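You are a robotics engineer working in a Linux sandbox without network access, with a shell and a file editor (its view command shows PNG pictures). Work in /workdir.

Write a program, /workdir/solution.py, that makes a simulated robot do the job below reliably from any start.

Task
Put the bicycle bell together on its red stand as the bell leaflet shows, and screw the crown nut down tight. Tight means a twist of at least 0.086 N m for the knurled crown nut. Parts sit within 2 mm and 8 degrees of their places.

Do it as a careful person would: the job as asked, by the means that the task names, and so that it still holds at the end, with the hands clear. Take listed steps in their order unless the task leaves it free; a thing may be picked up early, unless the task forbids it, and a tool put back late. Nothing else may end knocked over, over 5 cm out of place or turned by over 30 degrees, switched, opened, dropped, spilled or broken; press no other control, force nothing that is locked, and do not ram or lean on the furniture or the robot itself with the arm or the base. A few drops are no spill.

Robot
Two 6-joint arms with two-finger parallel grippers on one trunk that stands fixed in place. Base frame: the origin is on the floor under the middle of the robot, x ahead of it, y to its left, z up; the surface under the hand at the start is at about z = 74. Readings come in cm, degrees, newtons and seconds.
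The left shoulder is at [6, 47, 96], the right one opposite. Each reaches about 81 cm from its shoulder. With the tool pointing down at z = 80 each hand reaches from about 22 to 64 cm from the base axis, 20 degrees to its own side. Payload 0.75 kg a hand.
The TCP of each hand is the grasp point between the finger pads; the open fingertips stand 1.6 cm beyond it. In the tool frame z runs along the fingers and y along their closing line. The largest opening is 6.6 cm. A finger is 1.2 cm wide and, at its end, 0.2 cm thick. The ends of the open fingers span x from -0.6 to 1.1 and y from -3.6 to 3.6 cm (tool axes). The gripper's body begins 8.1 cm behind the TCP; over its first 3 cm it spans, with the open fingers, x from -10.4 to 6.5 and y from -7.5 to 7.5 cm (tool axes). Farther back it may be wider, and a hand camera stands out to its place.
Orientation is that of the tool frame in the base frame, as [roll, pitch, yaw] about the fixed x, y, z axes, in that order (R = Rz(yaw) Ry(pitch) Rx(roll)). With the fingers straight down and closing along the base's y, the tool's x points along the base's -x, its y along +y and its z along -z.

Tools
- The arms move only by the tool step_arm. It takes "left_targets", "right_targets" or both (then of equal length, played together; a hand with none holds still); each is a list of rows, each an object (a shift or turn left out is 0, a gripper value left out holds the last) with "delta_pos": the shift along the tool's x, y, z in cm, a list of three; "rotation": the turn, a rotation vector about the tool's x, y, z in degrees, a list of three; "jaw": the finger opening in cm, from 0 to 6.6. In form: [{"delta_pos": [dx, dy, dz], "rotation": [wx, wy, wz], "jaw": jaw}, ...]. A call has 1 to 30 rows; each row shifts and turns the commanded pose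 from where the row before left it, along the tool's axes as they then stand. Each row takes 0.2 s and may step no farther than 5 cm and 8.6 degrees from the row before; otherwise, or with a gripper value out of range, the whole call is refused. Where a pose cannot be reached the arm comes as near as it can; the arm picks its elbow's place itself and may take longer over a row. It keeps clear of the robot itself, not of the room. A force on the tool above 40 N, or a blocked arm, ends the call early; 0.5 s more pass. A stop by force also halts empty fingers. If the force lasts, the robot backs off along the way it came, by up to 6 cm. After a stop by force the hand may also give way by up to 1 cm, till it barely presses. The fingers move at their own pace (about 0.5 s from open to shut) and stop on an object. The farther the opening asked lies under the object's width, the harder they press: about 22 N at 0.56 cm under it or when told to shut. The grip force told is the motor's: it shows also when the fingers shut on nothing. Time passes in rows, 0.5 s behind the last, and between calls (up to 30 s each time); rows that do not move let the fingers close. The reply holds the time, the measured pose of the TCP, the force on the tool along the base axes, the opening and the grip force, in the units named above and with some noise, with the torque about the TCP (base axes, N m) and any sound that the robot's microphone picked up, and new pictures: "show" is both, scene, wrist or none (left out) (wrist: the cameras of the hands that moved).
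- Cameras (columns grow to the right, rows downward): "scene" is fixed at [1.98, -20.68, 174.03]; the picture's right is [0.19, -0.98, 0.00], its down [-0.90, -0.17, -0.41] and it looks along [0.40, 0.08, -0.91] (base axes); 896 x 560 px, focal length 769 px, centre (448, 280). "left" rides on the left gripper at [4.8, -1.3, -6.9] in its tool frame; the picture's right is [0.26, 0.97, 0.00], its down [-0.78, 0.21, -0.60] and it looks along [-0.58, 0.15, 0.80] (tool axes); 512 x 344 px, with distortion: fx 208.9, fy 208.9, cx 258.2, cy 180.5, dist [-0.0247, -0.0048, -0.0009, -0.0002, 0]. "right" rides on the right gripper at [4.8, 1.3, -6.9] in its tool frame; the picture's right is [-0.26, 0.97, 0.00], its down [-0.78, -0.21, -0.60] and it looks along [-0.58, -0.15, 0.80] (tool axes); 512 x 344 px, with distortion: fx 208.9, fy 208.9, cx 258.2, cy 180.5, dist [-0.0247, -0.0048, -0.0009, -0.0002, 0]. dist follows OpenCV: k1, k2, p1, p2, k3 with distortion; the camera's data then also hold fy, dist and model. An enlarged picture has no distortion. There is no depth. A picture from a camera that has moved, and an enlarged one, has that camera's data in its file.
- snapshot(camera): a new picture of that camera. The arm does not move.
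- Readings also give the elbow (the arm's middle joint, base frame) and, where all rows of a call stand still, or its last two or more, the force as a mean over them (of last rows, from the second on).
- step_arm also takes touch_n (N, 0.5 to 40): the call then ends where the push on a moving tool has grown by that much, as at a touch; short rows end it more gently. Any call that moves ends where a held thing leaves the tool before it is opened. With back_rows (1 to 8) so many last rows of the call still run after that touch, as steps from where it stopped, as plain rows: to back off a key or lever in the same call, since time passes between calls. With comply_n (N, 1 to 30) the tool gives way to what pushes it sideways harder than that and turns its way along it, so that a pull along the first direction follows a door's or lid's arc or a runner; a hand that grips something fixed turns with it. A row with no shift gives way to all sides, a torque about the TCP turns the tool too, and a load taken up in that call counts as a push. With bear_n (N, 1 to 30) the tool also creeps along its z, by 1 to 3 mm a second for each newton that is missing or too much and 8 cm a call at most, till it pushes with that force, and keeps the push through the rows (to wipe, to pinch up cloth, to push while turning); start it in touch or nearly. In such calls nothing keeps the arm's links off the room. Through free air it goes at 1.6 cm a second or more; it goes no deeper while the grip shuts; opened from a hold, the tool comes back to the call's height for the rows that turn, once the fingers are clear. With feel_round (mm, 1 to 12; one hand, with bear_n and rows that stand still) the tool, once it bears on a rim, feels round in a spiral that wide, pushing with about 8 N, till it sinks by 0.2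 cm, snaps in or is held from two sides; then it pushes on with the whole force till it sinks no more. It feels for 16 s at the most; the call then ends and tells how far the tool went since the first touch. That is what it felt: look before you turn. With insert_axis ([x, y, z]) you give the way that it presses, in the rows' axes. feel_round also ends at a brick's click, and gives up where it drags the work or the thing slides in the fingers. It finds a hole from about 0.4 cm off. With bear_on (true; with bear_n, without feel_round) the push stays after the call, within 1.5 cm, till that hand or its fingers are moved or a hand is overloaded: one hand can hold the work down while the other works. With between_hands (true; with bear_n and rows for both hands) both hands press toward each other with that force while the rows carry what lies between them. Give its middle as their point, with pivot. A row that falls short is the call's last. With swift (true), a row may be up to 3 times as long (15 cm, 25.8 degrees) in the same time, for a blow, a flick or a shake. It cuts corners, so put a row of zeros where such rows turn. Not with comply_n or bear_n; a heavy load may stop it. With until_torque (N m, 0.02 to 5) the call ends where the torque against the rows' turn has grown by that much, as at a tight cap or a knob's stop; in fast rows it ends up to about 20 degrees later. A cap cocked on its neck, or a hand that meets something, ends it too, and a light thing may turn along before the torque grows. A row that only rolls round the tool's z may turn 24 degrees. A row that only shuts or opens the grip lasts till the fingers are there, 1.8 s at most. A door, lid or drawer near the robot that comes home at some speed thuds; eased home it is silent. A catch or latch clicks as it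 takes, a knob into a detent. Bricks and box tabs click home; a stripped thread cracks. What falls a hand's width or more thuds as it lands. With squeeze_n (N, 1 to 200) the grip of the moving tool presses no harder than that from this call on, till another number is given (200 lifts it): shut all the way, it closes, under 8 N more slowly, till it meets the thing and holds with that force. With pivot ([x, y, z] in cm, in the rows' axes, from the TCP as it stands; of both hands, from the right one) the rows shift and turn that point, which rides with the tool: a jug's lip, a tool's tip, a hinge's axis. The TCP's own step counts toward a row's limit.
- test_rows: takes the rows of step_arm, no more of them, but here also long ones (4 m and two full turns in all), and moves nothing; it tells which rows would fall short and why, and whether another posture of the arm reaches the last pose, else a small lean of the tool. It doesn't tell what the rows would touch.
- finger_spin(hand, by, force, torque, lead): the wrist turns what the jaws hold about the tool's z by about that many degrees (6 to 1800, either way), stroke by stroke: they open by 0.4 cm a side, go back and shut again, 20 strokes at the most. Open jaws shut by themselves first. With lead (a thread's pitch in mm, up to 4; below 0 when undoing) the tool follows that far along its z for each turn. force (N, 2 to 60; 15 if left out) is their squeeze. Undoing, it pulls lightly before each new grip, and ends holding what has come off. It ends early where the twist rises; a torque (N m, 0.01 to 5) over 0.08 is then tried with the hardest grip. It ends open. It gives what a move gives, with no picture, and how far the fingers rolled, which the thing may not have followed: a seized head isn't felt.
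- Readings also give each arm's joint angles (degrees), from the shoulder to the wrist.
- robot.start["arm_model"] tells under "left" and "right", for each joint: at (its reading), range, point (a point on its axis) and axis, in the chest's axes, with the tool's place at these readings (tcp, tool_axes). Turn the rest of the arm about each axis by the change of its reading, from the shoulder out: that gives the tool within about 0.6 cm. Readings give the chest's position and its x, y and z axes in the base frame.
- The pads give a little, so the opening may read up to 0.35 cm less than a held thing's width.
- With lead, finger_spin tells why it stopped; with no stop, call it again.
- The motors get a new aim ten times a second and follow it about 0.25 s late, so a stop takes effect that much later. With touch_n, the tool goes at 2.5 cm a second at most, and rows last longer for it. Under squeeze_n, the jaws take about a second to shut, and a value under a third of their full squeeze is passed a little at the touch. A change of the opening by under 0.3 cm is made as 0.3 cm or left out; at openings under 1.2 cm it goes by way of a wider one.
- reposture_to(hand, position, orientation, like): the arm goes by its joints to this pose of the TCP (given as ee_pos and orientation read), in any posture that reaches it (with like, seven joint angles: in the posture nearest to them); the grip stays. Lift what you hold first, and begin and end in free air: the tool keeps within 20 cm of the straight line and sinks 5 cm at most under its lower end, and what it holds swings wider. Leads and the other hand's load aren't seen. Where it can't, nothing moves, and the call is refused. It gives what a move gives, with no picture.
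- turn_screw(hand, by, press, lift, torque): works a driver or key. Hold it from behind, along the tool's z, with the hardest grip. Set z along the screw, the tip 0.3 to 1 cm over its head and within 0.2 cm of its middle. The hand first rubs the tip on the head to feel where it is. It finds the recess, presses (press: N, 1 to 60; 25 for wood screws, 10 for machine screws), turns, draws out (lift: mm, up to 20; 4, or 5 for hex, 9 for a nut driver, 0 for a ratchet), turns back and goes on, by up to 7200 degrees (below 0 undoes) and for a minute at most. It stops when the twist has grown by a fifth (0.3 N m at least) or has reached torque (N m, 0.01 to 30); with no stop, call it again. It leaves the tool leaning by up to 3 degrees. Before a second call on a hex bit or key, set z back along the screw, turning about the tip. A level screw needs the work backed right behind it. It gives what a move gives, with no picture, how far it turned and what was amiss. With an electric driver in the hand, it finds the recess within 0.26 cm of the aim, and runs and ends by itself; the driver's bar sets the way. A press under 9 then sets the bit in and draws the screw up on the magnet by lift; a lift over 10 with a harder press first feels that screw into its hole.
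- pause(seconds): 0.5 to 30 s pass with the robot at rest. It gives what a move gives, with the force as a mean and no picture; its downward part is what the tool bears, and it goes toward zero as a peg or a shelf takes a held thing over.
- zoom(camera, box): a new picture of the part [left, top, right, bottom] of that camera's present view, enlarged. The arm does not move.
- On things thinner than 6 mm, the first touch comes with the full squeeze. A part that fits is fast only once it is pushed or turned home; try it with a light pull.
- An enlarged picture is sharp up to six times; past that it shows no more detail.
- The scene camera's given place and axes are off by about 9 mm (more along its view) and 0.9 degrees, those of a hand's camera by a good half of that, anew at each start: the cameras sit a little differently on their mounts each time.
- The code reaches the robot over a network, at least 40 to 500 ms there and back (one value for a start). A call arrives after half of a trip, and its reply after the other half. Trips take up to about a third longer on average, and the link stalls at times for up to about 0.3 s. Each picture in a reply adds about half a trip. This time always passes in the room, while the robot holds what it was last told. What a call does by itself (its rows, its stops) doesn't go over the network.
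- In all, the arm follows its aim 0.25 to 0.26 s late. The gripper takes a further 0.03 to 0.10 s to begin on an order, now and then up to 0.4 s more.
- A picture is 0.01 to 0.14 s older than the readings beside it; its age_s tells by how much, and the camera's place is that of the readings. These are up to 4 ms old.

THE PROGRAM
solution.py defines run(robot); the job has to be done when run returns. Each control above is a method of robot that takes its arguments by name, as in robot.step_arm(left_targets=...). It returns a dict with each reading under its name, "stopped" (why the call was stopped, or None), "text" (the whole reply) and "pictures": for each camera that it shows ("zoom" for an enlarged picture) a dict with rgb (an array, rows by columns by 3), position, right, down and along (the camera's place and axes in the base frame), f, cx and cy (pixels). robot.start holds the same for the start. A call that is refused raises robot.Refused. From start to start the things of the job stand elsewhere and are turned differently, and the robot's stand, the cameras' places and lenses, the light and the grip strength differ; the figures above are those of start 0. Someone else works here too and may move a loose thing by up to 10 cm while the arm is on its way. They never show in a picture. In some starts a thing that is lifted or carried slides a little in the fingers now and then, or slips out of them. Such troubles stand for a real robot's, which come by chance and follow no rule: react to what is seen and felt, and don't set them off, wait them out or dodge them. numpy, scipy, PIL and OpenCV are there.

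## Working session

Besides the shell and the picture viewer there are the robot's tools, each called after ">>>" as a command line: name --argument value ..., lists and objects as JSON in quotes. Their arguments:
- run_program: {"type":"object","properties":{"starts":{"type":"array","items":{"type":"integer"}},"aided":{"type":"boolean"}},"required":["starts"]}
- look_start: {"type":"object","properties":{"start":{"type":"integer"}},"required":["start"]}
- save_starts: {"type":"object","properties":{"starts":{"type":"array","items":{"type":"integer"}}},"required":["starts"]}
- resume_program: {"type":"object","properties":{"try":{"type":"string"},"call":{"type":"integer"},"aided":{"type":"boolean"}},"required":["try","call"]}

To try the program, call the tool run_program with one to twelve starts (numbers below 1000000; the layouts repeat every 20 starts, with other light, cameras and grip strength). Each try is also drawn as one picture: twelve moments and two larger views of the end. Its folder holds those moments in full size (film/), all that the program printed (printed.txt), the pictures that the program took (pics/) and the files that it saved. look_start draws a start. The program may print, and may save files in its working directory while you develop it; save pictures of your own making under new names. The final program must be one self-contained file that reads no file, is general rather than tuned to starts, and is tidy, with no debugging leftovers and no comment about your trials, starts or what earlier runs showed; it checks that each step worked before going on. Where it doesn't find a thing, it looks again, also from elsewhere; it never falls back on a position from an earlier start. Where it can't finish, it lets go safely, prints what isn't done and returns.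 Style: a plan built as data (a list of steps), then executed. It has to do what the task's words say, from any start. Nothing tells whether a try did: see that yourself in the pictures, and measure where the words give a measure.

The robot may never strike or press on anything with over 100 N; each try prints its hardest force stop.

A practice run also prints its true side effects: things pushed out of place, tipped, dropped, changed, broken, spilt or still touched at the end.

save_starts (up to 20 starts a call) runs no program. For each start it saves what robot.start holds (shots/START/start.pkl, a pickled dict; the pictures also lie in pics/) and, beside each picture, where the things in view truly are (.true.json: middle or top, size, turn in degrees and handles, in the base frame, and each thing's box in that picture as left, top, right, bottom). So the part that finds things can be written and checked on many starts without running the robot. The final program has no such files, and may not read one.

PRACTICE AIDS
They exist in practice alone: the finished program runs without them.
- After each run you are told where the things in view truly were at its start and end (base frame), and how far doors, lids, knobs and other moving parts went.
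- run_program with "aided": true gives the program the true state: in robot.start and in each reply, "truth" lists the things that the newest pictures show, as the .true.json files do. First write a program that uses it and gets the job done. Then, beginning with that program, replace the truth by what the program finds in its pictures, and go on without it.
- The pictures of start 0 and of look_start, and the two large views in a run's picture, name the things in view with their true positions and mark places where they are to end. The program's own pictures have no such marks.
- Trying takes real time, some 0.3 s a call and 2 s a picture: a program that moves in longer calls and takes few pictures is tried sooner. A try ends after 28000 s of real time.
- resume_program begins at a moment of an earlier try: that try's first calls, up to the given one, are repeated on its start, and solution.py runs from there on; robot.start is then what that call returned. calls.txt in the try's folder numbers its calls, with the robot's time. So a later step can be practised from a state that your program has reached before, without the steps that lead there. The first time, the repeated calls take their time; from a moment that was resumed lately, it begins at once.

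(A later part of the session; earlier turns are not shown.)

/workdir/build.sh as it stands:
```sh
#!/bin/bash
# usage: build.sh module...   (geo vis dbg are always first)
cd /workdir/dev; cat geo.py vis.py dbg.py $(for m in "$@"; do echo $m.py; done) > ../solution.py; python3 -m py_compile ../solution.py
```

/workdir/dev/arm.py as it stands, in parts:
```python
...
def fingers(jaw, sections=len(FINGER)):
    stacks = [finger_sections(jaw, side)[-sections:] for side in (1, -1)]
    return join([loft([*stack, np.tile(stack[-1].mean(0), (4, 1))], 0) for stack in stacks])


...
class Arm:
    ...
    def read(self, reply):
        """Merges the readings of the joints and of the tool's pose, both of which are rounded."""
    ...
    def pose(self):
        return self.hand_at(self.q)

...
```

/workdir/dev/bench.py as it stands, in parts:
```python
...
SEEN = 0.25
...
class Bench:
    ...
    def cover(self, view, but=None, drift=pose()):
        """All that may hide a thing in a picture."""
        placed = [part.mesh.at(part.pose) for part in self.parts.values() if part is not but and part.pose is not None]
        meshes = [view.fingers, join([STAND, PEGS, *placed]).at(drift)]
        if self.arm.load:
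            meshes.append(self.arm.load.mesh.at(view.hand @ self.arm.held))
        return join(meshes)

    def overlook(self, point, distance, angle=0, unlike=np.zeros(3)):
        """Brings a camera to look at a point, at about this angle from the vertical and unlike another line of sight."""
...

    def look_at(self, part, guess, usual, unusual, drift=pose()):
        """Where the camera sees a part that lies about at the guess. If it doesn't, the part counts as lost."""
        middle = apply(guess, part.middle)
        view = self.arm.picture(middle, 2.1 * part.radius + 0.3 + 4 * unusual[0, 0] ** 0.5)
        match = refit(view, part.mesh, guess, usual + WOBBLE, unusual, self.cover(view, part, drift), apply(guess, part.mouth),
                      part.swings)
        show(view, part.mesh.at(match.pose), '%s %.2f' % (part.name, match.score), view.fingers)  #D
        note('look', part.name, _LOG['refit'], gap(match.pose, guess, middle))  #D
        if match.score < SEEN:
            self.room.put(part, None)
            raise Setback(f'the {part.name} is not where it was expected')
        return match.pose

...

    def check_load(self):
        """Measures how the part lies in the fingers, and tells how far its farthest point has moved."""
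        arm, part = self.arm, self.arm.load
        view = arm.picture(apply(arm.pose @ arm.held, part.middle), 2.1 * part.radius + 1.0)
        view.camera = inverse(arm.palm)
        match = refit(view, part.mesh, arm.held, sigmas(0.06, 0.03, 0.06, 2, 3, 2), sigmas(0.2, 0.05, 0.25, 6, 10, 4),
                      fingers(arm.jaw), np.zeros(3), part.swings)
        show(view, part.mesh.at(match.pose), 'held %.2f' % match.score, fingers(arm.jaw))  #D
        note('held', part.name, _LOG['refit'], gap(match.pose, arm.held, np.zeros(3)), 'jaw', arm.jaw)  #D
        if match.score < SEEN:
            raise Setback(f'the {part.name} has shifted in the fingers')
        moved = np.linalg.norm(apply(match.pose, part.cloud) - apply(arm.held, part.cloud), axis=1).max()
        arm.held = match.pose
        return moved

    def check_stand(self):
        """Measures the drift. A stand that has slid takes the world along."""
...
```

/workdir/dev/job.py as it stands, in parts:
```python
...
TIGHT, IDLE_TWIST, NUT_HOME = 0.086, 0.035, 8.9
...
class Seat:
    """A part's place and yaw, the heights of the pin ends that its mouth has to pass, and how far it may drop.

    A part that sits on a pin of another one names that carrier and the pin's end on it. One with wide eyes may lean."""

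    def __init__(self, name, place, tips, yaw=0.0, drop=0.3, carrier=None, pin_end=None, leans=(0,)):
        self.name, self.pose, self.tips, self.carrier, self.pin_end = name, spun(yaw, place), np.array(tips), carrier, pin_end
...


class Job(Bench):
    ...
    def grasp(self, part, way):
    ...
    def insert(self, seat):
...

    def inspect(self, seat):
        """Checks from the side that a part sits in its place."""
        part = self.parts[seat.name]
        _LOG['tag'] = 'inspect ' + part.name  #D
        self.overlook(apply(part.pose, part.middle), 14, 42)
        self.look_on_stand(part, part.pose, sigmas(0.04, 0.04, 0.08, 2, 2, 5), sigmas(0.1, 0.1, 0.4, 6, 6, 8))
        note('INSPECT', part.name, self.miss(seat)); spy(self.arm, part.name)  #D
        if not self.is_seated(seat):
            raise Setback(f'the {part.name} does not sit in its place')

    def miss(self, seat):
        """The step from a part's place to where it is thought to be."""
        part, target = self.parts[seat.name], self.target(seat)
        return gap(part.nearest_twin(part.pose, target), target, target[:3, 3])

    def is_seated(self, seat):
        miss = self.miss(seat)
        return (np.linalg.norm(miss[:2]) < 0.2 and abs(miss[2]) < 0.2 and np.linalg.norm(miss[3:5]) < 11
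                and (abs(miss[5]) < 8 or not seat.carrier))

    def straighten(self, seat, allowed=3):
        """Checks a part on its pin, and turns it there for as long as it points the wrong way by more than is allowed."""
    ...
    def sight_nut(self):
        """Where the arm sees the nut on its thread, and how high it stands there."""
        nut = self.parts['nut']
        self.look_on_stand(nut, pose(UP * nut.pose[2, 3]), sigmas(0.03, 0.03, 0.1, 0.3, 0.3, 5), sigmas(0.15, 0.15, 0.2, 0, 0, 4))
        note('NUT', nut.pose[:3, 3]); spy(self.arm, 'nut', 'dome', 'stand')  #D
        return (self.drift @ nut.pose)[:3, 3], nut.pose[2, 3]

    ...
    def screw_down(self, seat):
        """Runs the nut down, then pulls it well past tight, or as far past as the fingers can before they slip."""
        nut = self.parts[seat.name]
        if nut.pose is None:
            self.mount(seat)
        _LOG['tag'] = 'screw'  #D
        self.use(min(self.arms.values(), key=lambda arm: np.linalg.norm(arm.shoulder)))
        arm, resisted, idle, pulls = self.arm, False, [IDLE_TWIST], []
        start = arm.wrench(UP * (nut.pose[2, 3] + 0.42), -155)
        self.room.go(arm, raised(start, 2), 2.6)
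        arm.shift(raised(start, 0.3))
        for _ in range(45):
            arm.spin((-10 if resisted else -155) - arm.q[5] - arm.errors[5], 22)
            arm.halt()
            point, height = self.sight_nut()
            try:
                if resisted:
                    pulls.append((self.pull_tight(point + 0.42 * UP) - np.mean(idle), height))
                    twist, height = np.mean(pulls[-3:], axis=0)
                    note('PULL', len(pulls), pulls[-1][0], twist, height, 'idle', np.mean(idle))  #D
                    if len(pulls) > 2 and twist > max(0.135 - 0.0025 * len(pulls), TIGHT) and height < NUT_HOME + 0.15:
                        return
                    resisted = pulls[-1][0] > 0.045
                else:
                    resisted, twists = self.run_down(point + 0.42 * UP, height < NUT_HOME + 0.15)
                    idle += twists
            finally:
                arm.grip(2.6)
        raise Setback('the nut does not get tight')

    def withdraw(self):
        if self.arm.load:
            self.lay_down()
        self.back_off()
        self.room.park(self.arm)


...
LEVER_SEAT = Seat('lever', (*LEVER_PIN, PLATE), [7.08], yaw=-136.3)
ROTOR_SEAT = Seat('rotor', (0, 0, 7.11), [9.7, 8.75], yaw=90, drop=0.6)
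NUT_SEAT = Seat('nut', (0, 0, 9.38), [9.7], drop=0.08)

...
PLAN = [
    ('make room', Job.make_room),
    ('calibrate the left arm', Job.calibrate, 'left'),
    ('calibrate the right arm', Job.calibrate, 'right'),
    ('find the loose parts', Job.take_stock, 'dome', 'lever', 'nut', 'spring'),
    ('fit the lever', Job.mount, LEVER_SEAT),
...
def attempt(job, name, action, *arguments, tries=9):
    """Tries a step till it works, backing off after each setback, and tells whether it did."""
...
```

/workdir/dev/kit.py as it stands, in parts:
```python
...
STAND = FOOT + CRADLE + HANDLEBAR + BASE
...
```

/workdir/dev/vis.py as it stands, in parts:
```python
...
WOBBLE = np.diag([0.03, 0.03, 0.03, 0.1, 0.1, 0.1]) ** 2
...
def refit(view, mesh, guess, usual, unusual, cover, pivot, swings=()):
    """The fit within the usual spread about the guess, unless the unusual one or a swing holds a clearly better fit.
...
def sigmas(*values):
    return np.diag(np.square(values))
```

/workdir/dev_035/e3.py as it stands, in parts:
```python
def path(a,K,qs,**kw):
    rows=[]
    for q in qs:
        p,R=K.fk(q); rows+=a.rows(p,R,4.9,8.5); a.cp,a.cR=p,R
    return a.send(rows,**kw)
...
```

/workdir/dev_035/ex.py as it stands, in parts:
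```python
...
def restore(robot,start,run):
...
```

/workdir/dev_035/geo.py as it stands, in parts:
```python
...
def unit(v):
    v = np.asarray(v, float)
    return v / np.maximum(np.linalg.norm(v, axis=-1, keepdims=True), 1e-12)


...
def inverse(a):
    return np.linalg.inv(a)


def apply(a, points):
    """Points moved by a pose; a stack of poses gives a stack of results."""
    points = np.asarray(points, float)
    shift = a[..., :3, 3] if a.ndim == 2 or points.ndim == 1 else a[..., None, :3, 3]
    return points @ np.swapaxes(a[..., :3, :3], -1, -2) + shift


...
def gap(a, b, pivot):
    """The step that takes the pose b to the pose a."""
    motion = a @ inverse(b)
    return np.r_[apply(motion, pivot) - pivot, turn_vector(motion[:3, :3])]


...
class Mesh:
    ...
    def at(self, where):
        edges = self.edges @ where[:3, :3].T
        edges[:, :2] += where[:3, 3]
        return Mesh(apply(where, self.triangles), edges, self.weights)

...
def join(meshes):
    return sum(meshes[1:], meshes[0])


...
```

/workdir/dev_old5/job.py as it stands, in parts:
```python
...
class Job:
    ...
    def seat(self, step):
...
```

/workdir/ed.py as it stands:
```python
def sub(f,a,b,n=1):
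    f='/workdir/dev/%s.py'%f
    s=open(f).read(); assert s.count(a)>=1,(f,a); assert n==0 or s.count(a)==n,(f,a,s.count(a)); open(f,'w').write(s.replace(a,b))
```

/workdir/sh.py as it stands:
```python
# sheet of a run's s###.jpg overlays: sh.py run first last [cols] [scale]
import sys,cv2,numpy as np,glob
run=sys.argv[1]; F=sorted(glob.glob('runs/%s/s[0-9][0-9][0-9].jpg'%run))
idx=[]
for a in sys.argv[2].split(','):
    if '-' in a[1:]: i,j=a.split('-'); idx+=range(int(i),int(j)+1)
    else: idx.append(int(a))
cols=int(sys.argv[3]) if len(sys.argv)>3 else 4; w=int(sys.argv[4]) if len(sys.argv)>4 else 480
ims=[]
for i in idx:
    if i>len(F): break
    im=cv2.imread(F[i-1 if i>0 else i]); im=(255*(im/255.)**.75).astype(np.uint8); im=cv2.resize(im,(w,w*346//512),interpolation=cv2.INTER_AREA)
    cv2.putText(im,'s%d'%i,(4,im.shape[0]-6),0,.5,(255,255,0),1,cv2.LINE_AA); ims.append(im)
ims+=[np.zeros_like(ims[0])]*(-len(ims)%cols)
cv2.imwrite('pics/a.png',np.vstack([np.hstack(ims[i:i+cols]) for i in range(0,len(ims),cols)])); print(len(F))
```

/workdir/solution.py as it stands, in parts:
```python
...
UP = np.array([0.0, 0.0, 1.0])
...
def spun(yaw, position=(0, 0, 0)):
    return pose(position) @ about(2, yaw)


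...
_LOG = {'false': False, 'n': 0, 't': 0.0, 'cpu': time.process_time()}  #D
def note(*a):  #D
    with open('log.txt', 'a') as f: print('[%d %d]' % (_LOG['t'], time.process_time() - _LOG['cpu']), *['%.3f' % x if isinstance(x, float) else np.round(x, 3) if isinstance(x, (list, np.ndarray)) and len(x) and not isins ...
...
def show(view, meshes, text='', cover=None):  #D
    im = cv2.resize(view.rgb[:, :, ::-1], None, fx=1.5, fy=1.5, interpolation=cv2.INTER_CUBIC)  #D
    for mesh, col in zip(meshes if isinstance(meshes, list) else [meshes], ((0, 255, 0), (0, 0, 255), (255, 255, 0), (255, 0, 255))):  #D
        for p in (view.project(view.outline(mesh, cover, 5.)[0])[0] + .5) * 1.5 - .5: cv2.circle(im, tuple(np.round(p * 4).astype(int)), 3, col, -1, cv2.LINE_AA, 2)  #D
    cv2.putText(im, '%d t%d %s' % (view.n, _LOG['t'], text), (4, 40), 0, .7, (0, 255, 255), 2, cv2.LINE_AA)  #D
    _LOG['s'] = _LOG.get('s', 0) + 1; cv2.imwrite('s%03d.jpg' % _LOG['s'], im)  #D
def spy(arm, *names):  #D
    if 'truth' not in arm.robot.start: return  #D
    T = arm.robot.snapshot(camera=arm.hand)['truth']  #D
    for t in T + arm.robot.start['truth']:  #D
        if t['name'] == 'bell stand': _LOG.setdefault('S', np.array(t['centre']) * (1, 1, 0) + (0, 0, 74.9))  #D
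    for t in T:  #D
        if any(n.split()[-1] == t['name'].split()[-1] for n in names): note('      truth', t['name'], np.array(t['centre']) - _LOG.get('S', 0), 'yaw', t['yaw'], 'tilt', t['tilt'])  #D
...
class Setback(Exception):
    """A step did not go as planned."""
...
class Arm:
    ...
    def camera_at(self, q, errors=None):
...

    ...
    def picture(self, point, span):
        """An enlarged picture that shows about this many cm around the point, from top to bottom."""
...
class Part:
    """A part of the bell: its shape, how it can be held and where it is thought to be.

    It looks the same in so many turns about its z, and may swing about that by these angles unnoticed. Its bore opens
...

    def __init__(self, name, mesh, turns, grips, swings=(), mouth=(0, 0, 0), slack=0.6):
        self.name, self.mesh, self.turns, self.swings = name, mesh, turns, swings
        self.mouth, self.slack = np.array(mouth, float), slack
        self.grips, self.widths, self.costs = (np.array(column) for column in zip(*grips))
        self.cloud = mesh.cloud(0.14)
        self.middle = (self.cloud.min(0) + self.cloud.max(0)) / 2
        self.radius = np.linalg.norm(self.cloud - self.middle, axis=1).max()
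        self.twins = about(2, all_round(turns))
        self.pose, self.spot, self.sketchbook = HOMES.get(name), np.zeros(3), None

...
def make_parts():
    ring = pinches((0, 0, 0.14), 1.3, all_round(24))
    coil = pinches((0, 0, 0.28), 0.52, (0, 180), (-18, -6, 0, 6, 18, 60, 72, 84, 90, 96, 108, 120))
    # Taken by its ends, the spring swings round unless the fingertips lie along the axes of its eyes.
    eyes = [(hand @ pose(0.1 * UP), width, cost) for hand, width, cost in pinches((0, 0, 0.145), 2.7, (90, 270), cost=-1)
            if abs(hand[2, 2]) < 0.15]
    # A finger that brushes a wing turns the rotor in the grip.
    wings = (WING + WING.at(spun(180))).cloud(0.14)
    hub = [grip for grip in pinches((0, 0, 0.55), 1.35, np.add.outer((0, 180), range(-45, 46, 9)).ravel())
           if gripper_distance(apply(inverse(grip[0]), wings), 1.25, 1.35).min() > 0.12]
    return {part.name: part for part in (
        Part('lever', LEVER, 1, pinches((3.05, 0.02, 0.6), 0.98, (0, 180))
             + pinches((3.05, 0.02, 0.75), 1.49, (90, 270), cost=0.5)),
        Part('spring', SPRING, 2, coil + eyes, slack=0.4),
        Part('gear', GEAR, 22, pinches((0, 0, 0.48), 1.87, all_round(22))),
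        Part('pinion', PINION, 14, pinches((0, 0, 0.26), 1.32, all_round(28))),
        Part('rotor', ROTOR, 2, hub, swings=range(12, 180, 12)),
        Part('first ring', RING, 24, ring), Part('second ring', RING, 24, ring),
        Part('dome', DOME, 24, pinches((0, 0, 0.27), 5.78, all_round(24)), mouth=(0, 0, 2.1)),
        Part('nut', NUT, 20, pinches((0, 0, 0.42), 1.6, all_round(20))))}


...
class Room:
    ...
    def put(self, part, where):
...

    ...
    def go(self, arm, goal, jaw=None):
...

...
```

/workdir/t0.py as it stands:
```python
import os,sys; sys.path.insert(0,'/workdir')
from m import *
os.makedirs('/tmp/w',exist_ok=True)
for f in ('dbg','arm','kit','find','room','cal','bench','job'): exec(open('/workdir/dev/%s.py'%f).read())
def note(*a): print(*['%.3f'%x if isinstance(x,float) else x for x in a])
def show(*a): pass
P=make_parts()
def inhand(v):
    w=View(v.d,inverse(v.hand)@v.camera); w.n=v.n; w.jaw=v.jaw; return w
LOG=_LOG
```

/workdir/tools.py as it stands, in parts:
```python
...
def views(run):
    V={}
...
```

```bash
cd /workdir && export OMP_NUM_THREADS=1 OPENBLAS_NUM_THREADS=1; python3 - <<'E'
import sys; sys.path.insert(0,'/workdir')
from ed import sub
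sub('job',"""            if way is None:
                break
            self.grasp(part, way)
            arm = self.arm
""","""            if way is None:
                continue
            self.grasp(part, way)
            arm = self.arm
""")
E
cat > sw.py <<'E'
from t0 import *
import time
rot=P['rotor']; print(len(rot.grips))
V={k:v for k,v in views('runs/035_start505').items() if 120<k<147}
# in hand: the planned grip
z=unit([-0.362,-0.185,-0.914]); y=unit([-0.454,0.891,0]); hand=pose((0,0,.5),np.transpose([np.cross(y,z),y,z]))
for n in (123,125,127,133):
    v=inhand(V[n]); t=time.time()
    m=refit(v,rot.mesh,pose((.1,0,0))@inverse(hand),sigmas(0.06, 0.03, 0.06, 2, 3, 2), sigmas(0.2, 0.05, 0.25, 6, 10, 4),fingers(v.jaw),np.zeros(3),rot.swings)
    print(n,LOG['refit'],gap(m.pose,inverse(hand),np.zeros(3)),'%.1fs'%(time.time()-t))
for n in (136,137,138,140,141,144):
    v=V[n]; t=time.time(); g=ROTOR_SEAT.pose
    m=refit(v,rot.mesh,g,sigmas(0.04, 0.04, 0.08, 2, 2, 5)+WOBBLE, sigmas(0.1, 0.1, 0.4, 6, 6, 8),fingers(v.jaw).at(v.hand)+STAND,g[:3,3],rot.swings)
    print(n,LOG['refit'],gap(m.pose,g,g[:3,3]),'%.1fs'%(time.time()-t))
V={k:v for k,v in views('runs/035_start504').items() if v.tag=='inspect rotor'}
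for n,v in list(V.items())[1::2]:
    t=time.time(); g=ROTOR_SEAT.pose
    m=refit(v,rot.mesh,g,sigmas(0.04, 0.04, 0.08, 2, 2, 5)+WOBBLE, sigmas(0.1, 0.1, 0.4, 6, 6, 8),fingers(v.jaw).at(v.hand)+STAND,g[:3,3],rot.swings)
    print(n,LOG['refit'],gap(m.pose,g,g[:3,3]),'%.1fs'%(time.time()-t))
E
python3 sw.py
```

```text
912Traceback (most recent call last):
  File "/workdir/sw.py", line 9, in <module>
    m=refit(v,rot.mesh,pose((.1,0,0))@inverse(hand),sigmas(0.06, 0.03, 0.06, 2, 3, 2), sigmas(0.2, 0.05, 0.25, 6, 10, 4),fingers(v.jaw),np.zeros(3),rot.swings)
  File "<string>", line 217, in refit
NameError: name '_LOG' is not defined
```

```bash
cd /workdir && export OMP_NUM_THREADS=1 OPENBLAS_NUM_THREADS=1; echo "import tools; tools._LOG=_LOG" >> t0.py; python3 sw.py
```

```text
912
123 0.33/0.59 n328 [  0.23    0.     -0.053   9.356   1.151 -20.78 ] 0.8s
125 0.38/0.60 n330 [  0.226   0.001  -0.043   9.402   1.298 -20.942] 0.8s
127 0.37/0.60 n328 [  0.226  -0.001  -0.052   9.401   1.411 -21.004] 0.9s
133 0.37/0.58 n318 [  0.228   0.001  -0.056  10.011   0.719 -21.531] 0.9s
136 0.33/0.69 n287 [ 0.042  0.009  0.054  0.525  0.511 29.508] 1.6s
137 0.38/0.66 n318 [ 0.007  0.058  0.132  0.926 -0.117 29.721] 1.6s
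138 0.35/0.65 n350 [-0.012  0.054  0.103  0.582  0.281 29.743] 1.7s
140 0.29/0.61 n312 [-0.079  0.085  0.012  1.225  0.304 33.412] 2.1s
141 0.37/0.67 n319 d0.05 [-0.007  0.063  0.119  1.109  0.157 33.526] 1.7s
144 0.27/0.56 n280 [-0.06   0.017  0.005  0.817  0.291 27.313] 1.4s
158 0.68/0.69 n327 [-0.019  0.038  0.016 -0.282  0.405  1.273] 0.3s
176 0.54/0.54 n264 [ 0.007 -0.002  0.08  -3.146  0.669  3.298] 0.3s
180 0.54/0.57 n316 [-0.024 -0.048  0.109 -3.581  0.97  -3.65 ] 0.4s
184 0.51/0.53 n314 [-0.023 -0.013  0.132 -4.042  1.512 -0.385] 0.4s
198 0.49/0.51 n301 [-0.001  0.03   0.056 -0.34  -0.138 -1.306] 1.0s
```

```bash
cd /workdir && export OMP_NUM_THREADS=1 OPENBLAS_NUM_THREADS=1; cat > st2.py <<'E'
import re,glob,sys,numpy as np,collections
D=collections.defaultdict(list); H=collections.defaultdict(list); K=collections.defaultdict(list)
for f in sorted(sum((glob.glob('runs/%s*/log.txt'%r) for r in sys.argv[1:]),[])):
    L=open(f).read().split('\n')
    for i,l in enumerate(L):
        m=re.match(r'\[\d+ \d+\] (look|held) (\w+(?: ring)?) ([\d.]+)/([\d.]+)',l)
        if not m: continue
        (H if m[1]=='held' else D if 'INSPECT' in L[i+1] else K)[m[2]].append(max(float(m[3]),float(m[4])))
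for n,X in (('inspect',D),('held',H),('look',K)):
    for k,v in X.items(): print(n,'%-12s'%k,len(v),np.sort(v)[:8],'median',np.median(v))
E
python3 st2.py 035
cat > fs.py <<'E'
from t0 import *
import collections
seats={a[0].name:a[0] for n,f,*a in PLAN if f is Job.mount}; order=list(seats)
R=collections.defaultdict(list)
for run in sys.argv[1:]:
    V=[v for v in views('runs/'+run).values() if v.tag.startswith('inspect')]
    for k,name in enumerate(order[1:],1):
        vs=[v for v in V if v.tag=='inspect '+order[k-1]][:2]
        cov=join([STAND]+[P[n].mesh.at(seats[n].pose) for n in order[:k]])
        for v in vs[:1]:
            g=seats[name].pose
            m=refit(v,P[name].mesh,g,sigmas(0.04, 0.04, 0.08, 2, 2, 5)+WOBBLE, sigmas(0.1, 0.1, 0.4, 6, 6, 8),cov+fingers(v.jaw).at(v.hand),apply(g,P[name].mouth),P[name].swings)
            e=gap(m.pose,g,g[:3,3]); R[name].append('%.2f%s'%(m.score,'*' if np.linalg.norm(e[:2])<.2 and abs(e[2])<.2 and np.linalg.norm(e[3:5])<11 else ''))
    del V
for k,v in R.items(): print(k,*v)
E
python3 fs.py 035_start5{01,03,06,08,12,13,14,18,19}
```

```text
inspect lever        24 [0.51 0.51 0.52 0.52 0.53 0.54 0.54 0.55] median 0.565
inspect spring       12 [0.31 0.32 0.33 0.35 0.36 0.36 0.37 0.37] median 0.365
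inspect gear         12 [0.72 0.74 0.75 0.75 0.78 0.78 0.79 0.79] median 0.785
inspect pinion       12 [0.52 0.52 0.54 0.55 0.58 0.61 0.61 0.61] median 0.61
inspect rotor        44 [0.27 0.3  0.37 0.43 0.5  0.53 0.53 0.53] median 0.61
inspect first ring   12 [0.69 0.7  0.71 0.71 0.72 0.72 0.73 0.73] median 0.725
inspect second ring  12 [0.53 0.58 0.59 0.59 0.61 0.61 0.63 0.63] median 0.62
inspect dome         12 [0.51 0.51 0.52 0.53 0.53 0.54 0.54 0.55] median 0.54
inspect nut          12 [0.42 0.43 0.43 0.46 0.48 0.49 0.5  0.5 ] median 0.495
held lever        52 [0.33 0.35 0.4  0.46 0.46 0.46 0.46 0.47] median 0.55
held spring       52 [0.44 0.45 0.46 0.47 0.48 0.49 0.49 0.49] median 0.6
held gear         48 [0.58 0.59 0.61 0.62 0.63 0.63 0.64 0.65] median 0.715
held pinion       72 [0.57 0.59 0.59 0.6  0.6  0.61 0.61 0.62] median 0.74
held rotor        78 [0.34 0.37 0.37 0.37 0.38 0.39 0.49 0.51] median 0.585
held first ring   48 [0.59 0.61 0.62 0.64 0.64 0.64 0.64 0.65] median 0.7
held second ring  48 [0.48 0.51 0.55 0.57 0.57 0.59 0.59 0.59] median 0.645
held dome         49 [0.35 0.4  0.43 0.44 0.45 0.48 0.5  0.51] median 0.62
held nut          49 [0.48 0.51 0.55 0.57 0.58 0.59 0.61 0.61] median 0.67
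look lever        28 [0.37 0.38 0.4  0.41 0.42 0.42 0.44 0.45] median 0.515
look spring       24 [0.32 0.33 0.34 0.34 0.35 0.38 0.38 0.39] median 0.42
look gear         24 [0.65 0.67 0.67 0.72 0.73 0.76 0.77 0.78] median 0.805
look pinion       24 [0.48 0.48 0.54 0.55 0.55 0.57 0.57 0.61] median 0.635
look rotor        44 [0.29 0.33 0.33 0.37 0.37 0.39 0.4  0.43] median 0.585
look first ring   30 [0.42 0.52 0.55 0.57 0.58 0.59 0.59 0.59] median 0.63
look second ring  24 [0.44 0.51 0.51 0.52 0.53 0.54 0.54 0.55] median 0.57
look dome         24 [0.29 0.31 0.55 0.55 0.58 0.6  0.62 0.64] median 0.665
look nut          191 [0.42 0.43 0.45 0.45 0.46 0.46 0.46 0.47] median 0.55
spring 0.19* 0.13* 0.23* 0.15 0.09* 0.13* 0.17 0.12* 0.19*
gear 0.10* 0.09* 0.09* 0.12* 0.11* 0.08* 0.11* 0.13* 0.08*
pinion 0.20 0.20* 0.17* 0.14* 0.16* 0.18* 0.22* 0.14* 0.15*
rotor 0.14* 0.13* 0.13* 0.17 0.12* 0.10* 0.13* 0.19* 0.11*
first ring 0.21* 0.21* 0.20* 0.17* 0.29* 0.28* 0.35 0.21* 0.18*
second ring 0.22 0.24* 0.42 0.13* 0.12* 0.10* 0.25 0.22* 0.10*
dome 0.22* 0.38 0.27* 0.26 0.30 0.28* 0.26* 0.33 0.24*
nut 0.13 0.15 0.14 0.08* 0.07* 0.08* 0.16 0.15 0.14
```

```bash
cd /workdir && grep -E "spun|hard|PULL|NUT |truth knurled" runs/035_start505/log.txt | awk -F'[][ ]' '$2>=2700' | cut -c1-130 | grep -v "truth" | tail -62; grep "truth knurled" runs/035_start505/log.txt | awk '{printf "%s ", $(NF-2)}'; echo; for r in runs/035_start5*; do echo $r $(grep "truth knurled" $r/log.txt | tail -9 | awk '{printf "%d ", $(NF-2)}') '|' $(grep PULL $r/log.txt | awk '{printf "%s ", $5}') '|' $(grep hard $r/log.txt | tail -1 | awk '{print $NF}'); done
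```

```text
[3128 239]    spun True 0.010 1.540 [ 0.01  -0.073  0.111]
[3137 241] NUT [-0.004 -0.001  9.019]
[3155 241]    spun True 0.077 1.570 [-0.004  0.009  0.034]
[3158 241]    spun True 0.057 1.600 [-0.01   0.061  0.107]
[3160 241]    spun True 0.039 1.540 [0.017 0.083 0.254]
[3166 243] NUT [ 0.003 -0.031  9.018]
[3193 243]    spun True 0.050 1.570 [-0.004  0.047  0.015]
[3195 243]    spun True 0.038 1.570 [0.005 0.06  0.107]
[3197 243]    spun True 0.048 1.540 [0.048 0.062 0.172]
[3199 243]    spun True 0.054 1.540 [0.056 0.055 0.203]
[3206 245] NUT [-0.004  0.005  8.994]
[3230 245]    spun True 0.070 1.570 [ 0.013  0.024 -0.006]
[3232 245]    spun True 0.027 1.570 [0.005 0.023 0.076]
[3235 245]    spun True 0.038 1.600 [0.025 0.029 0.063]
[3237 245]    spun True 0.045 1.570 [0.034 0.016 0.065]
[3239 245]    spun True 0.028 1.570 [0.031 0.004 0.088]
[3241 245]    spun True -0.011 1.540 [0.022 0.018 0.076]
[3244 245]    spun True 0.047 1.500 [-0.089  0.061  0.274]
[3250 247] NUT [-0.001  0.015  8.937]
[3279 247]    spun True 0.064 1.570 [ 0.025  0.018 -0.003]
[3282 247]    spun True 0.068 1.600 [0.036 0.044 0.043]
[3284 247]    spun True 0.040 1.380 [0.007 0.079 0.298]
[3290 249] NUT [-0.041 -0.013  8.974]
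[3322 249]    hard [-0.009  0.085  0.078  0.052  0.05   0.085] 1.470 33.400
[3325 249] PULL 4 0.049 0.042 9.131 idle 0.036
[3331 252] NUT [-0.03  -0.015  8.97 ]
[3356 252]    hard [0.017 0.077 0.065 0.095 0.016 0.079] 1.470 33.100
[3358 252] PULL 5 0.051 0.045 9.045 idle 0.036
[3364 254] NUT [0.019 0.039 8.945]
[3394 254]    hard [0.049 0.088 0.075 0.099 0.043 0.098] 1.470 33.200
[3397 254] PULL 6 0.062 0.054 8.963 idle 0.036
[3402 256] NUT [-0.024  0.002  8.924]
[3430 256]    hard [0.037 0.057 0.093 0.108 0.028 0.062] 1.500 33.300
[3432 256] PULL 7 0.064 0.059 8.946 idle 0.036
[3438 259] NUT [-0.025 -0.005  8.954]
[3461 259]    hard [0.008 0.016 0.093 0.033 0.092 0.106] 1.470 33.300
[3463 259] PULL 8 0.064 0.063 8.941 idle 0.036
[3469 261] NUT [-0.017 -0.015  8.944]
[3491 261]    hard [0.048 0.043 0.067 0.032 0.062 0.07 ] 1.470 33.300
[3494 261] PULL 9 0.032 0.053 8.940 idle 0.036
[3501 263] NUT [0.009 0.007 8.923]
[3516 263]    spun True 0.092 1.570 [ 0.01   0.009 -0.021]
[3518 263]    spun True 0.029 1.540 [0.021 0.081 0.19 ]
[3520 263]    spun True 0.017 1.380 [-0.019  0.07   0.303]
[3527 265] NUT [-0.041 -0.002  8.885]
[3562 265]    hard [0.04  0.071 0.06  0.05  0.106 0.066] 1.470 33.100
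[3565 265] PULL 10 0.052 0.049 8.927 idle 0.036
[3571 268] NUT [-0.017 -0.032  8.963]
[3592 268]    hard [0.    0.021 0.016 0.032 0.097 0.081] 1.470 32.700
[3595 268] PULL 11 0.053 0.046 8.930 idle 0.036
[3601 270] NUT [-0.025 -0.006  8.916]
[3626 270]    hard [0.043 0.072 0.108 0.094 0.059 0.039] 1.470 33.000
[3628 270] PULL 12 0.065 0.056 8.921 idle 0.036
[3634 272] NUT [-0.045 -0.017  8.892]
[3656 272]    hard [0.083 0.062 0.088 0.116 0.097 0.109] 1.470 33.500
[3659 272] PULL 13 0.076 0.065 8.924 idle 0.036
[3665 274] NUT [-0.007  0.009  8.873]
[3686 275]    hard [0.05  0.024 0.072 0.107 0.145 0.173] 1.470 33.100
[3689 275] PULL 14 0.123 0.088 8.894 idle 0.036
[3694 277] NUT [-0.006  0.004  8.875]
[3734 277]    hard [0.132 0.129 0.126 0.161 0.125 0.144] 1.470 32.700
[3737 277] PULL 15 0.116 0.105 8.880 idle 0.036
-83.000 -123.000 -123.000 144.000 55.000 115.000 -80.000 -103.000 -131.000 46.000 19.000 84.000 145.000 96.000 16.000 -134.000 163.000 138.000 111.000 86.000 65.000 44.000 19.000 -24.000 -45.000 -71.000 -96.000 -119.000 -131.000 
runs/035_start501 -43 18 78 148 -151 138 134 129 118 | 0.084 0.096 0.130 0.152 | 26.400
runs/035_start503 48 106 167 -132 -62 0 -115 -131 -134 | 0.142 0.093 0.156 | 24.300
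runs/035_start504 -93 72 118 -171 -110 91 80 67 59 | 0.101 0.112 0.156 0.154 | 33.100
runs/035_start505 65 44 19 -24 -45 -71 -96 -119 -131 | 0.047 0.040 0.036 0.049 0.051 0.062 0.064 0.064 0.032 0.052 0.053 0.065 0.076 0.123 0.116 | 32.700
runs/035_start506 49 23 86 157 -21 -24 -39 -43 -49 | 0.016 0.019 0.104 0.095 0.156 0.139 | 33.100
runs/035_start508 -174 -127 -68 -7 52 118 -63 -75 -92 | 0.099 0.171 0.192 | 33.100
runs/035_start510 -122 -62 -2 68 130 64 53 47 34 | 0.096 0.122 0.137 0.183 | 33.300
runs/035_start512 62 123 -8 -11 -13 -15 -16 -18 -21 | 0.124 0.116 0.110 0.121 0.110 0.118 0.159 | 25.300
runs/035_start513 -105 -47 15 73 141 -155 109 99 92 | 0.114 0.143 0.175 | 33.300
runs/035_start514 -94 -22 40 -15 -33 -36 -39 -42 -47 | 0.112 0.126 0.114 0.106 0.127 0.128 | 28.100
runs/035_start518 -2 58 117 177 -119 -55 -116 -126 -129 | 0.126 0.165 0.152 | 26.900
runs/035_start519 176 -125 -53 8 -70 -77 -85 -92 -94 | 0.117 0.131 0.125 0.105 0.144 | 22.800
```

```bash
cd /workdir && export OMP_NUM_THREADS=1 OPENBLAS_NUM_THREADS=1; cat > /tmp/e2.py <<'E'
import sys; sys.path.insert(0,'/workdir')
from ed import sub
old=open('/workdir/dev/bench.py').read()
i=old.index('    def look_at(self'); j=old.index('    def check_load(self):')
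sub('bench',old[i:j],'''    def match(self, part, guess, usual, unusual, drift=pose()):
        """Fits a part that lies about at the guess to a new picture."""
        middle = apply(guess, part.middle)
        view = self.arm.picture(middle, 2.1 * part.radius + 0.3 + 4 * unusual[0, 0] ** 0.5)
        match = refit(view, part.mesh, guess, usual + WOBBLE, unusual, self.cover(view, part, drift),
                      apply(guess, part.mouth), part.swings)
        show(view, part.mesh.at(match.pose), '%s %.2f' % (part.name, match.score), view.fingers)  #D
        note('look', part.name, _LOG['refit'], gap(match.pose, guess, middle))  #D
        return match

    def look_at(self, part, guess, usual, unusual):
        """Where the camera sees a part that lies about at the guess. If it doesn't, the part counts as lost."""
        match = self.match(part, guess, usual, unusual)
        if match.score < SEEN:
            self.room.put(part, None)
            raise Setback(f'the {part.name} is not where it was expected')
        return match.pose

    def look_on_stand(self, part, guess, usual, unusual):
        """Notes where a part lies on the stand, from pictures of both, and tells whether it was seen."""
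        self.check_stand()
        match = self.match(part, self.drift @ guess, usual, unusual, self.drift)
        self.room.put(part, inverse(self.drift) @ match.pose if match.score > part.clarity else None)
        return part.pose is not None

''')
sub('kit','''    at its mouth, and the jaws open by the slack to let it go. Its spot is the point under it where it last was."""

    def __init__(self, name, mesh, turns, grips, swings=(), mouth=(0, 0, 0), slack=0.6):''','''    at its mouth, and the jaws open by the slack to let it go. Its clarity is the share of its edges that show for sure
    on the bell. Its spot is the point under it where it last was."""

    def __init__(self, name, mesh, turns, grips, swings=(), mouth=(0, 0, 0), slack=0.6, clarity=0.35):''')
sub('kit',"self.mouth, self.slack = np.array(mouth, float), slack","self.mouth, self.slack, self.clarity = np.array(mouth, float), slack, clarity")
sub('kit',"coil + eyes, slack=0.4)","coil + eyes, slack=0.4, clarity=0.26)")
old=open('/workdir/dev/job.py').read()
i=old.index('    def inspect(self, seat):'); j=old.index('    def miss(self, seat):')
sub('job',old[i:j],'''    def inspect(self, seat):
        """Checks from the side that a part sits in its place, and from elsewhere if it doesn't seem to."""
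        part = self.parts[seat.name]
        _LOG['tag'] = 'inspect ' + part.name  #D
        guess, sight = part.pose, np.zeros(3)
        point = apply(guess, part.middle)
        for _ in range(2):
            self.overlook(point, 14, 42, sight)
            seen = self.look_on_stand(part, guess, sigmas(0.04, 0.04, 0.08, 2, 2, 5), sigmas(0.1, 0.1, 0.4, 6, 6, 8))
            note('INSPECT', part.name, self.miss(seat) if seen else 'UNSEEN'); spy(self.arm, part.name)  #D
            if seen and self.is_seated(seat):
                return
            sight = unit(self.arm.camera_at(self.arm.q)[:3, 3] - point)
        raise Setback(f'the {part.name} does not sit in its place')

''')
sub('job',"np.linalg.norm(miss[:2]) < 0.2 and abs(miss[2]) < 0.2 and","np.linalg.norm(miss[:2]) < 0.2 and -seat.sink < miss[2] < 0.2 and")
sub('job','''    """A part's place and yaw, the heights of the pin ends that its mouth has to pass, and how far it may drop.

    A part that sits on a pin of another one names that carrier and the pin's end on it. One with wide eyes may lean."""

    def __init__(self, name, place, tips, yaw=0.0, drop=0.3, carrier=None, pin_end=None, leans=(0,)):
        self.name, self.pose, self.tips, self.carrier, self.pin_end = name, spun(yaw, place), np.array(tips), carrier, pin_end
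        self.heights, self.leans = np.geomspace(0.08, drop, 5), np.array(leans)
''','''    """A part's place and yaw, the heights of the pin ends that its mouth has to pass, and how far it may drop and sink.

    A part that sits on a pin of another one names that carrier and the pin's end on it. One with wide eyes may lean."""

    def __init__(self, name, place, tips, yaw=0.0, drop=0.3, sink=0.2, carrier=None, pin_end=None, leans=(0,)):
        self.name, self.pose, self.tips, self.sink = name, spun(yaw, place), np.array(tips), sink
        self.carrier, self.pin_end, self.heights, self.leans = carrier, pin_end, np.geomspace(0.08, drop, 5), np.array(leans)
''')
sub('job',"NUT_SEAT = Seat('nut', (0, 0, 9.38), [9.7], drop=0.08)","NUT_SEAT = Seat('nut', (0, 0, 9.38), [9.7], drop=0.08, sink=0.8)")
sub('job','''        self.look_on_stand(nut, pose(UP * nut.pose[2, 3]), sigmas(0.03, 0.03, 0.1, 0.3, 0.3, 5), sigmas(0.15, 0.15, 0.2, 0, 0, 4))
''','''        if not self.look_on_stand(nut, pose(UP * nut.pose[2, 3]), sigmas(0.03, 0.03, 0.1, 0.3, 0.3, 5),
                                  sigmas(0.15, 0.15, 0.2, 0, 0, 4)):
            raise Setback('the nut is not on its thread')
''')
sub('job','''                    if len(pulls) > 2 and twist > max(0.135 - 0.0025 * len(pulls), TIGHT) and height < NUT_HOME + 0.15:
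''','''                    firm = sum(pull > 0.075 for pull, _ in pulls)
                    if firm > 2 and twist > max(0.145 - 0.005 * firm, TIGHT) and height < NUT_HOME + 0.15:
''')
E
python3 /tmp/e2.py && ./build.sh arm kit find room cal bench job && grep -n "look_at\|look_on_stand" solution.py; cat dev/res.py; cat runs/035_start510/calls.txt | sed -n '520,524p'; grep "## step" runs/035_start510/log.txt | tr '\n' ' '
```

```text
1412:    def look_at(self, part, guess, usual, unusual):
1420:    def look_on_stand(self, part, guess, usual, unusual):
1616:        seen = self.look_at(part, part.pose, sigmas(0.12, 0.12, height, tilt, tilt, 3), sigmas(0.3, 0.3, height, tilt, tilt, 6))
1622:        seen = self.look_at(part, seen, sigmas(0.05, 0.05, height / 2, tilt / 2, tilt / 2, 1),
1735:            seen = self.look_on_stand(part, guess, sigmas(0.04, 0.04, 0.08, 2, 2, 5), sigmas(0.1, 0.1, 0.4, 6, 6, 8))
1837:        if not self.look_on_stand(nut, pose(UP * nut.pose[2, 3]), sigmas(0.03, 0.03, 0.1, 0.3, 0.3, 5),
def restore(robot, run, number):
    class R: start = pickle.load(open('/workdir/shots/0/start.pkl', 'rb'))
    job = Job(R); now = robot.start['t']; r = robot.pause(seconds=.5)
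    arms, hand, parts, fitted, S = pickle.load(open('/workdir/runs/%s/state%02d.pkl' % (run, number), 'rb'))[:5]
    aims = {}
    with open('/workdir/runs/%s/trace.pkl' % run, 'rb') as f:
        while True:
            try: x = pickle.load(f)
            except EOFError: break
            if x[1] <= now + .05: aims[x[0]] = x[2]; hand = x[0]
    for h, a in job.arms.items():
        a.chain.__dict__.update(arms[h].pop('chain_')); a.__dict__.update(arms[h]); a.robot = robot; a.aim = aims[h]; a.read(r)
    job.arm = job.arms[hand]
    for n, (where, spot) in parts.items(): job.room.put(job.parts[n], where); job.parts[n].spot = spot
    job.fitted = {job.parts[n] for n in fitted}
    if S is not None: _LOG['S'] = S
    return job
def yaw_of(robot, hand, name='nut'):
    return [(t['name'].split()[-1], t['yaw']) for t in robot.snapshot(camera=hand)['truth'] if name in t['name'] or 'dome' in t['name']]
520 839.2 s zoom
521 840.5 s pause
522 841.3 s reposture_to
523 842.4 s pause
524 842.5 s zoom
[0 0] ## step 0 calls None [16 0] ## step 1 calls None [92 4] ## step 2 calls None [175 8] ## step 3 calls None [369 73] ## step 4 calls None [519 83] ## step 5 calls None [615 93] ## step 6 calls None [623 95] ## step 7 calls None [734 104] ## step 8 calls None [854 116] ## step 9 calls None [996 127] ## step 10 calls None [1078 136] ## step 11 calls None [1090 138] ## step 12 calls None [1239 149] ## step 13 calls None [1257 151] ## step 14 calls None [1378 163] ## step 15 calls None [1519 176] ## step 16 calls None [1960 206] ## step 17 calls None 
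```

```bash
cd /workdir && awk '$2>=853 && $2<=856 || $2>=1255 && $2<=1259' runs/035_start510/calls.txt; cat > dev/e22.py <<'E'
def run(robot):
    job = restore(robot, '035_start510', 9 if robot.start['t'] < 1000 else 14)
    print(attempt(job, 'check', Job.straighten, LEVER_SEAT, 5))
    job.inspect([a[0] for n, f, *a in PLAN if n == 'fit the spring'][0]) if robot.start['t'] < 1000 else job.straighten(ROTOR_SEAT)
    job.withdraw()
E
./build.sh arm kit find room cal bench job res e22
```

```text
528 853.8 s reposture_to
529 854.9 s pause
530 855.0 s zoom
777 1255.1 s step_arm
778 1256.0 s reposture_to
779 1257.1 s pause
780 1257.2 s zoom
```

```bash
cd /workdir && sed -n '528,536p;779,786p' runs/035_start510/calls.txt
```

```text
528 853.8 s reposture_to
529 854.9 s pause
530 855.0 s zoom
531 856.6 s zoom
532 857.3 s snapshot
533 863.6 s step_arm
534 864.4 s reposture_to
535 865.5 s pause
536 865.6 s zoom
779 1257.1 s pause
780 1257.2 s zoom
781 1259.2 s zoom
782 1259.9 s snapshot
783 1266.3 s step_arm
784 1267.1 s reposture_to
785 1268.2 s pause
786 1272.2 s step_arm
```

>>> resume_program --try "035_start510" --call 782 --aided true

```text
start 510: the program ran to its end; ended at 1367 s after 56 calls; force stops 0; side effects: none; picture: runs/036_start510/film.png
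truly, at the start (base frame, cm): thumb lever middle [41.2, -15.7, 75.6], turned -110.0 degrees; return spring middle [31.0, -6.1, 75.2], turned 13.0 degrees; white gear middle [35.5, 7.5, 75.9], turned -90.0 degrees; brass pinion middle [35.5, 15.0, 76.0], turned -90.0 degrees; green rotor middle [43.5, 8.5, 76.2], turned -90.0 degrees; striker ring middle [43.8, 16.0, 75.9], turned -90.0 degrees; striker ring middle [50.6, 16.0, 75.9], turned -90.0 degrees; chrome dome middle [31.7, -34.1, 75.1], turned -58.0 degrees; knurled crown nut middle [35.9, -19.0, 76.4], turned -169.0 degrees; bell stand middle [44.0, -4.0, 79.7], turned -90.0 degrees; bell board middle [43.0, -4.0, 75.1], turned -90.0 degrees; bell leaflet middle [70.0, -31.5, 87.3], turned -90.0 degrees
truly, at the end (base frame, cm): thumb lever middle [41.5, -5.3, 81.8], turned -92.0 degrees; return spring middle [43.9, -5.7, 81.7], turned 0.0 degrees; white gear middle [43.9, -2.5, 81.5], turned -48.0 degrees; brass pinion middle [44.0, -4.1, 81.7], turned 13.0 degrees; green rotor middle [44.0, -4.0, 82.5], turned -92.0 degrees; striker ring middle [44.0, -2.5, 82.5], turned -47.0 degrees; striker ring middle [44.0, -5.5, 82.5], turned 157.0 degrees; chrome dome middle [31.7, -34.1, 75.1], turned -58.0 degrees; knurled crown nut middle [35.9, -19.0, 76.4], turned -169.0 degrees; cage nut middle [54.0, -56.5, 76.1], turned -90.0 degrees; cage nut middle [54.0, -63.0, 76.1], turned -90.0 degrees; dust shield middle [60.5, -56.5, 75.9], turned -90.0 degrees; worn pulley middle [55.0, -70.5, 76.1], turned -90.0 degrees; dust shield middle [60.5, -63.0, 75.9], turned -90.0 degrees
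True
```

```bash
cd /workdir && cut -c1-200 runs/036_start510/log.txt; python3 sh.py 036_start510 1-14 5 380
```

```text
[1269 2] drift 0.53/0.54 n574 [-0.021 -0.027  0.018  0.005  0.018  0.043]
[1269 2] look lever 0.56/0.57 n268 [ 0.156 -0.087 -0.006 -0.717  0.557 14.264]
[1269 2] INSPECT lever [-0.003  0.029  0.025  2.237 -3.424 14.412]
[1269 2]       truth thumb lever [-2.4 -1.5  6.9] yaw -76.000 tilt 4
[1269 2] way lever seat 1.777 left tilt 4 [-1.703 -0.771]
[1283 2] pick lever left q [-63.  48.  60.  23.  49. 138.] w 1.490 tool z [ 0.     0.5   -0.866] y [ 1. -0.  0.]
[1283 2] look lever 0.75/0.75 n95 [-0.042  0.033  0.01  -0.874 -1.127  0.719]
[1288 3] look lever 0.69/0.66 n130 [ 0.    -0.009  0.009  0.283  0.36  -0.45 ]
[1303 3]    settled 8 slides left 3 aims 2 s 14 [-0.019 -0.001  0.038 -0.045 -0.023  0.156]
[1307 3] gripped lever 1.460 7.700 [-0.016 -0.021 -0.004  0.108 -0.235  0.046]
[1307 3] STRAIGHTEN lever [  0.      0.      0.03    0.      0.    -14.697]
[1316 3]    settled 0 slides left 2 aims 0 s 0 [-0.005 -0.049  0.    -0.02   0.029 -0.082]
[1317 3] released 2.040 [-0.006 -0.02   0.03  -0.047 -0.021 -0.019]
[1339 4] drift 0.53/0.51 n555 [-0.035  0.018  0.025 -0.073  0.131 -0.099]
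[1339 4] look lever 0.48/0.49 n242 [ 0.009 -0.029 -0.043  1.632  0.742 -1.691]
[1339 4] INSPECT lever [-0.009  0.046  0.039  2.361 -3.631 -1.672]
[1339 4]       truth thumb lever [-2.5 -1.3  6.9] yaw -92.000 tilt 4
[1350 6] drift 0.52/0.52 n631 [-0.032  0.005  0.003 -0.004 -0.061  0.024]
[1350 6] look rotor 0.61/0.60 n223 [-0.015 -0.    -0.026 -0.369  0.246 -0.457]
[1350 6] INSPECT rotor [-0.02   0.024  0.042  0.077  0.174 -2.207]
[1350 6]       truth green rotor [0.  0.  7.6] yaw -92.000 tilt 0
8
```

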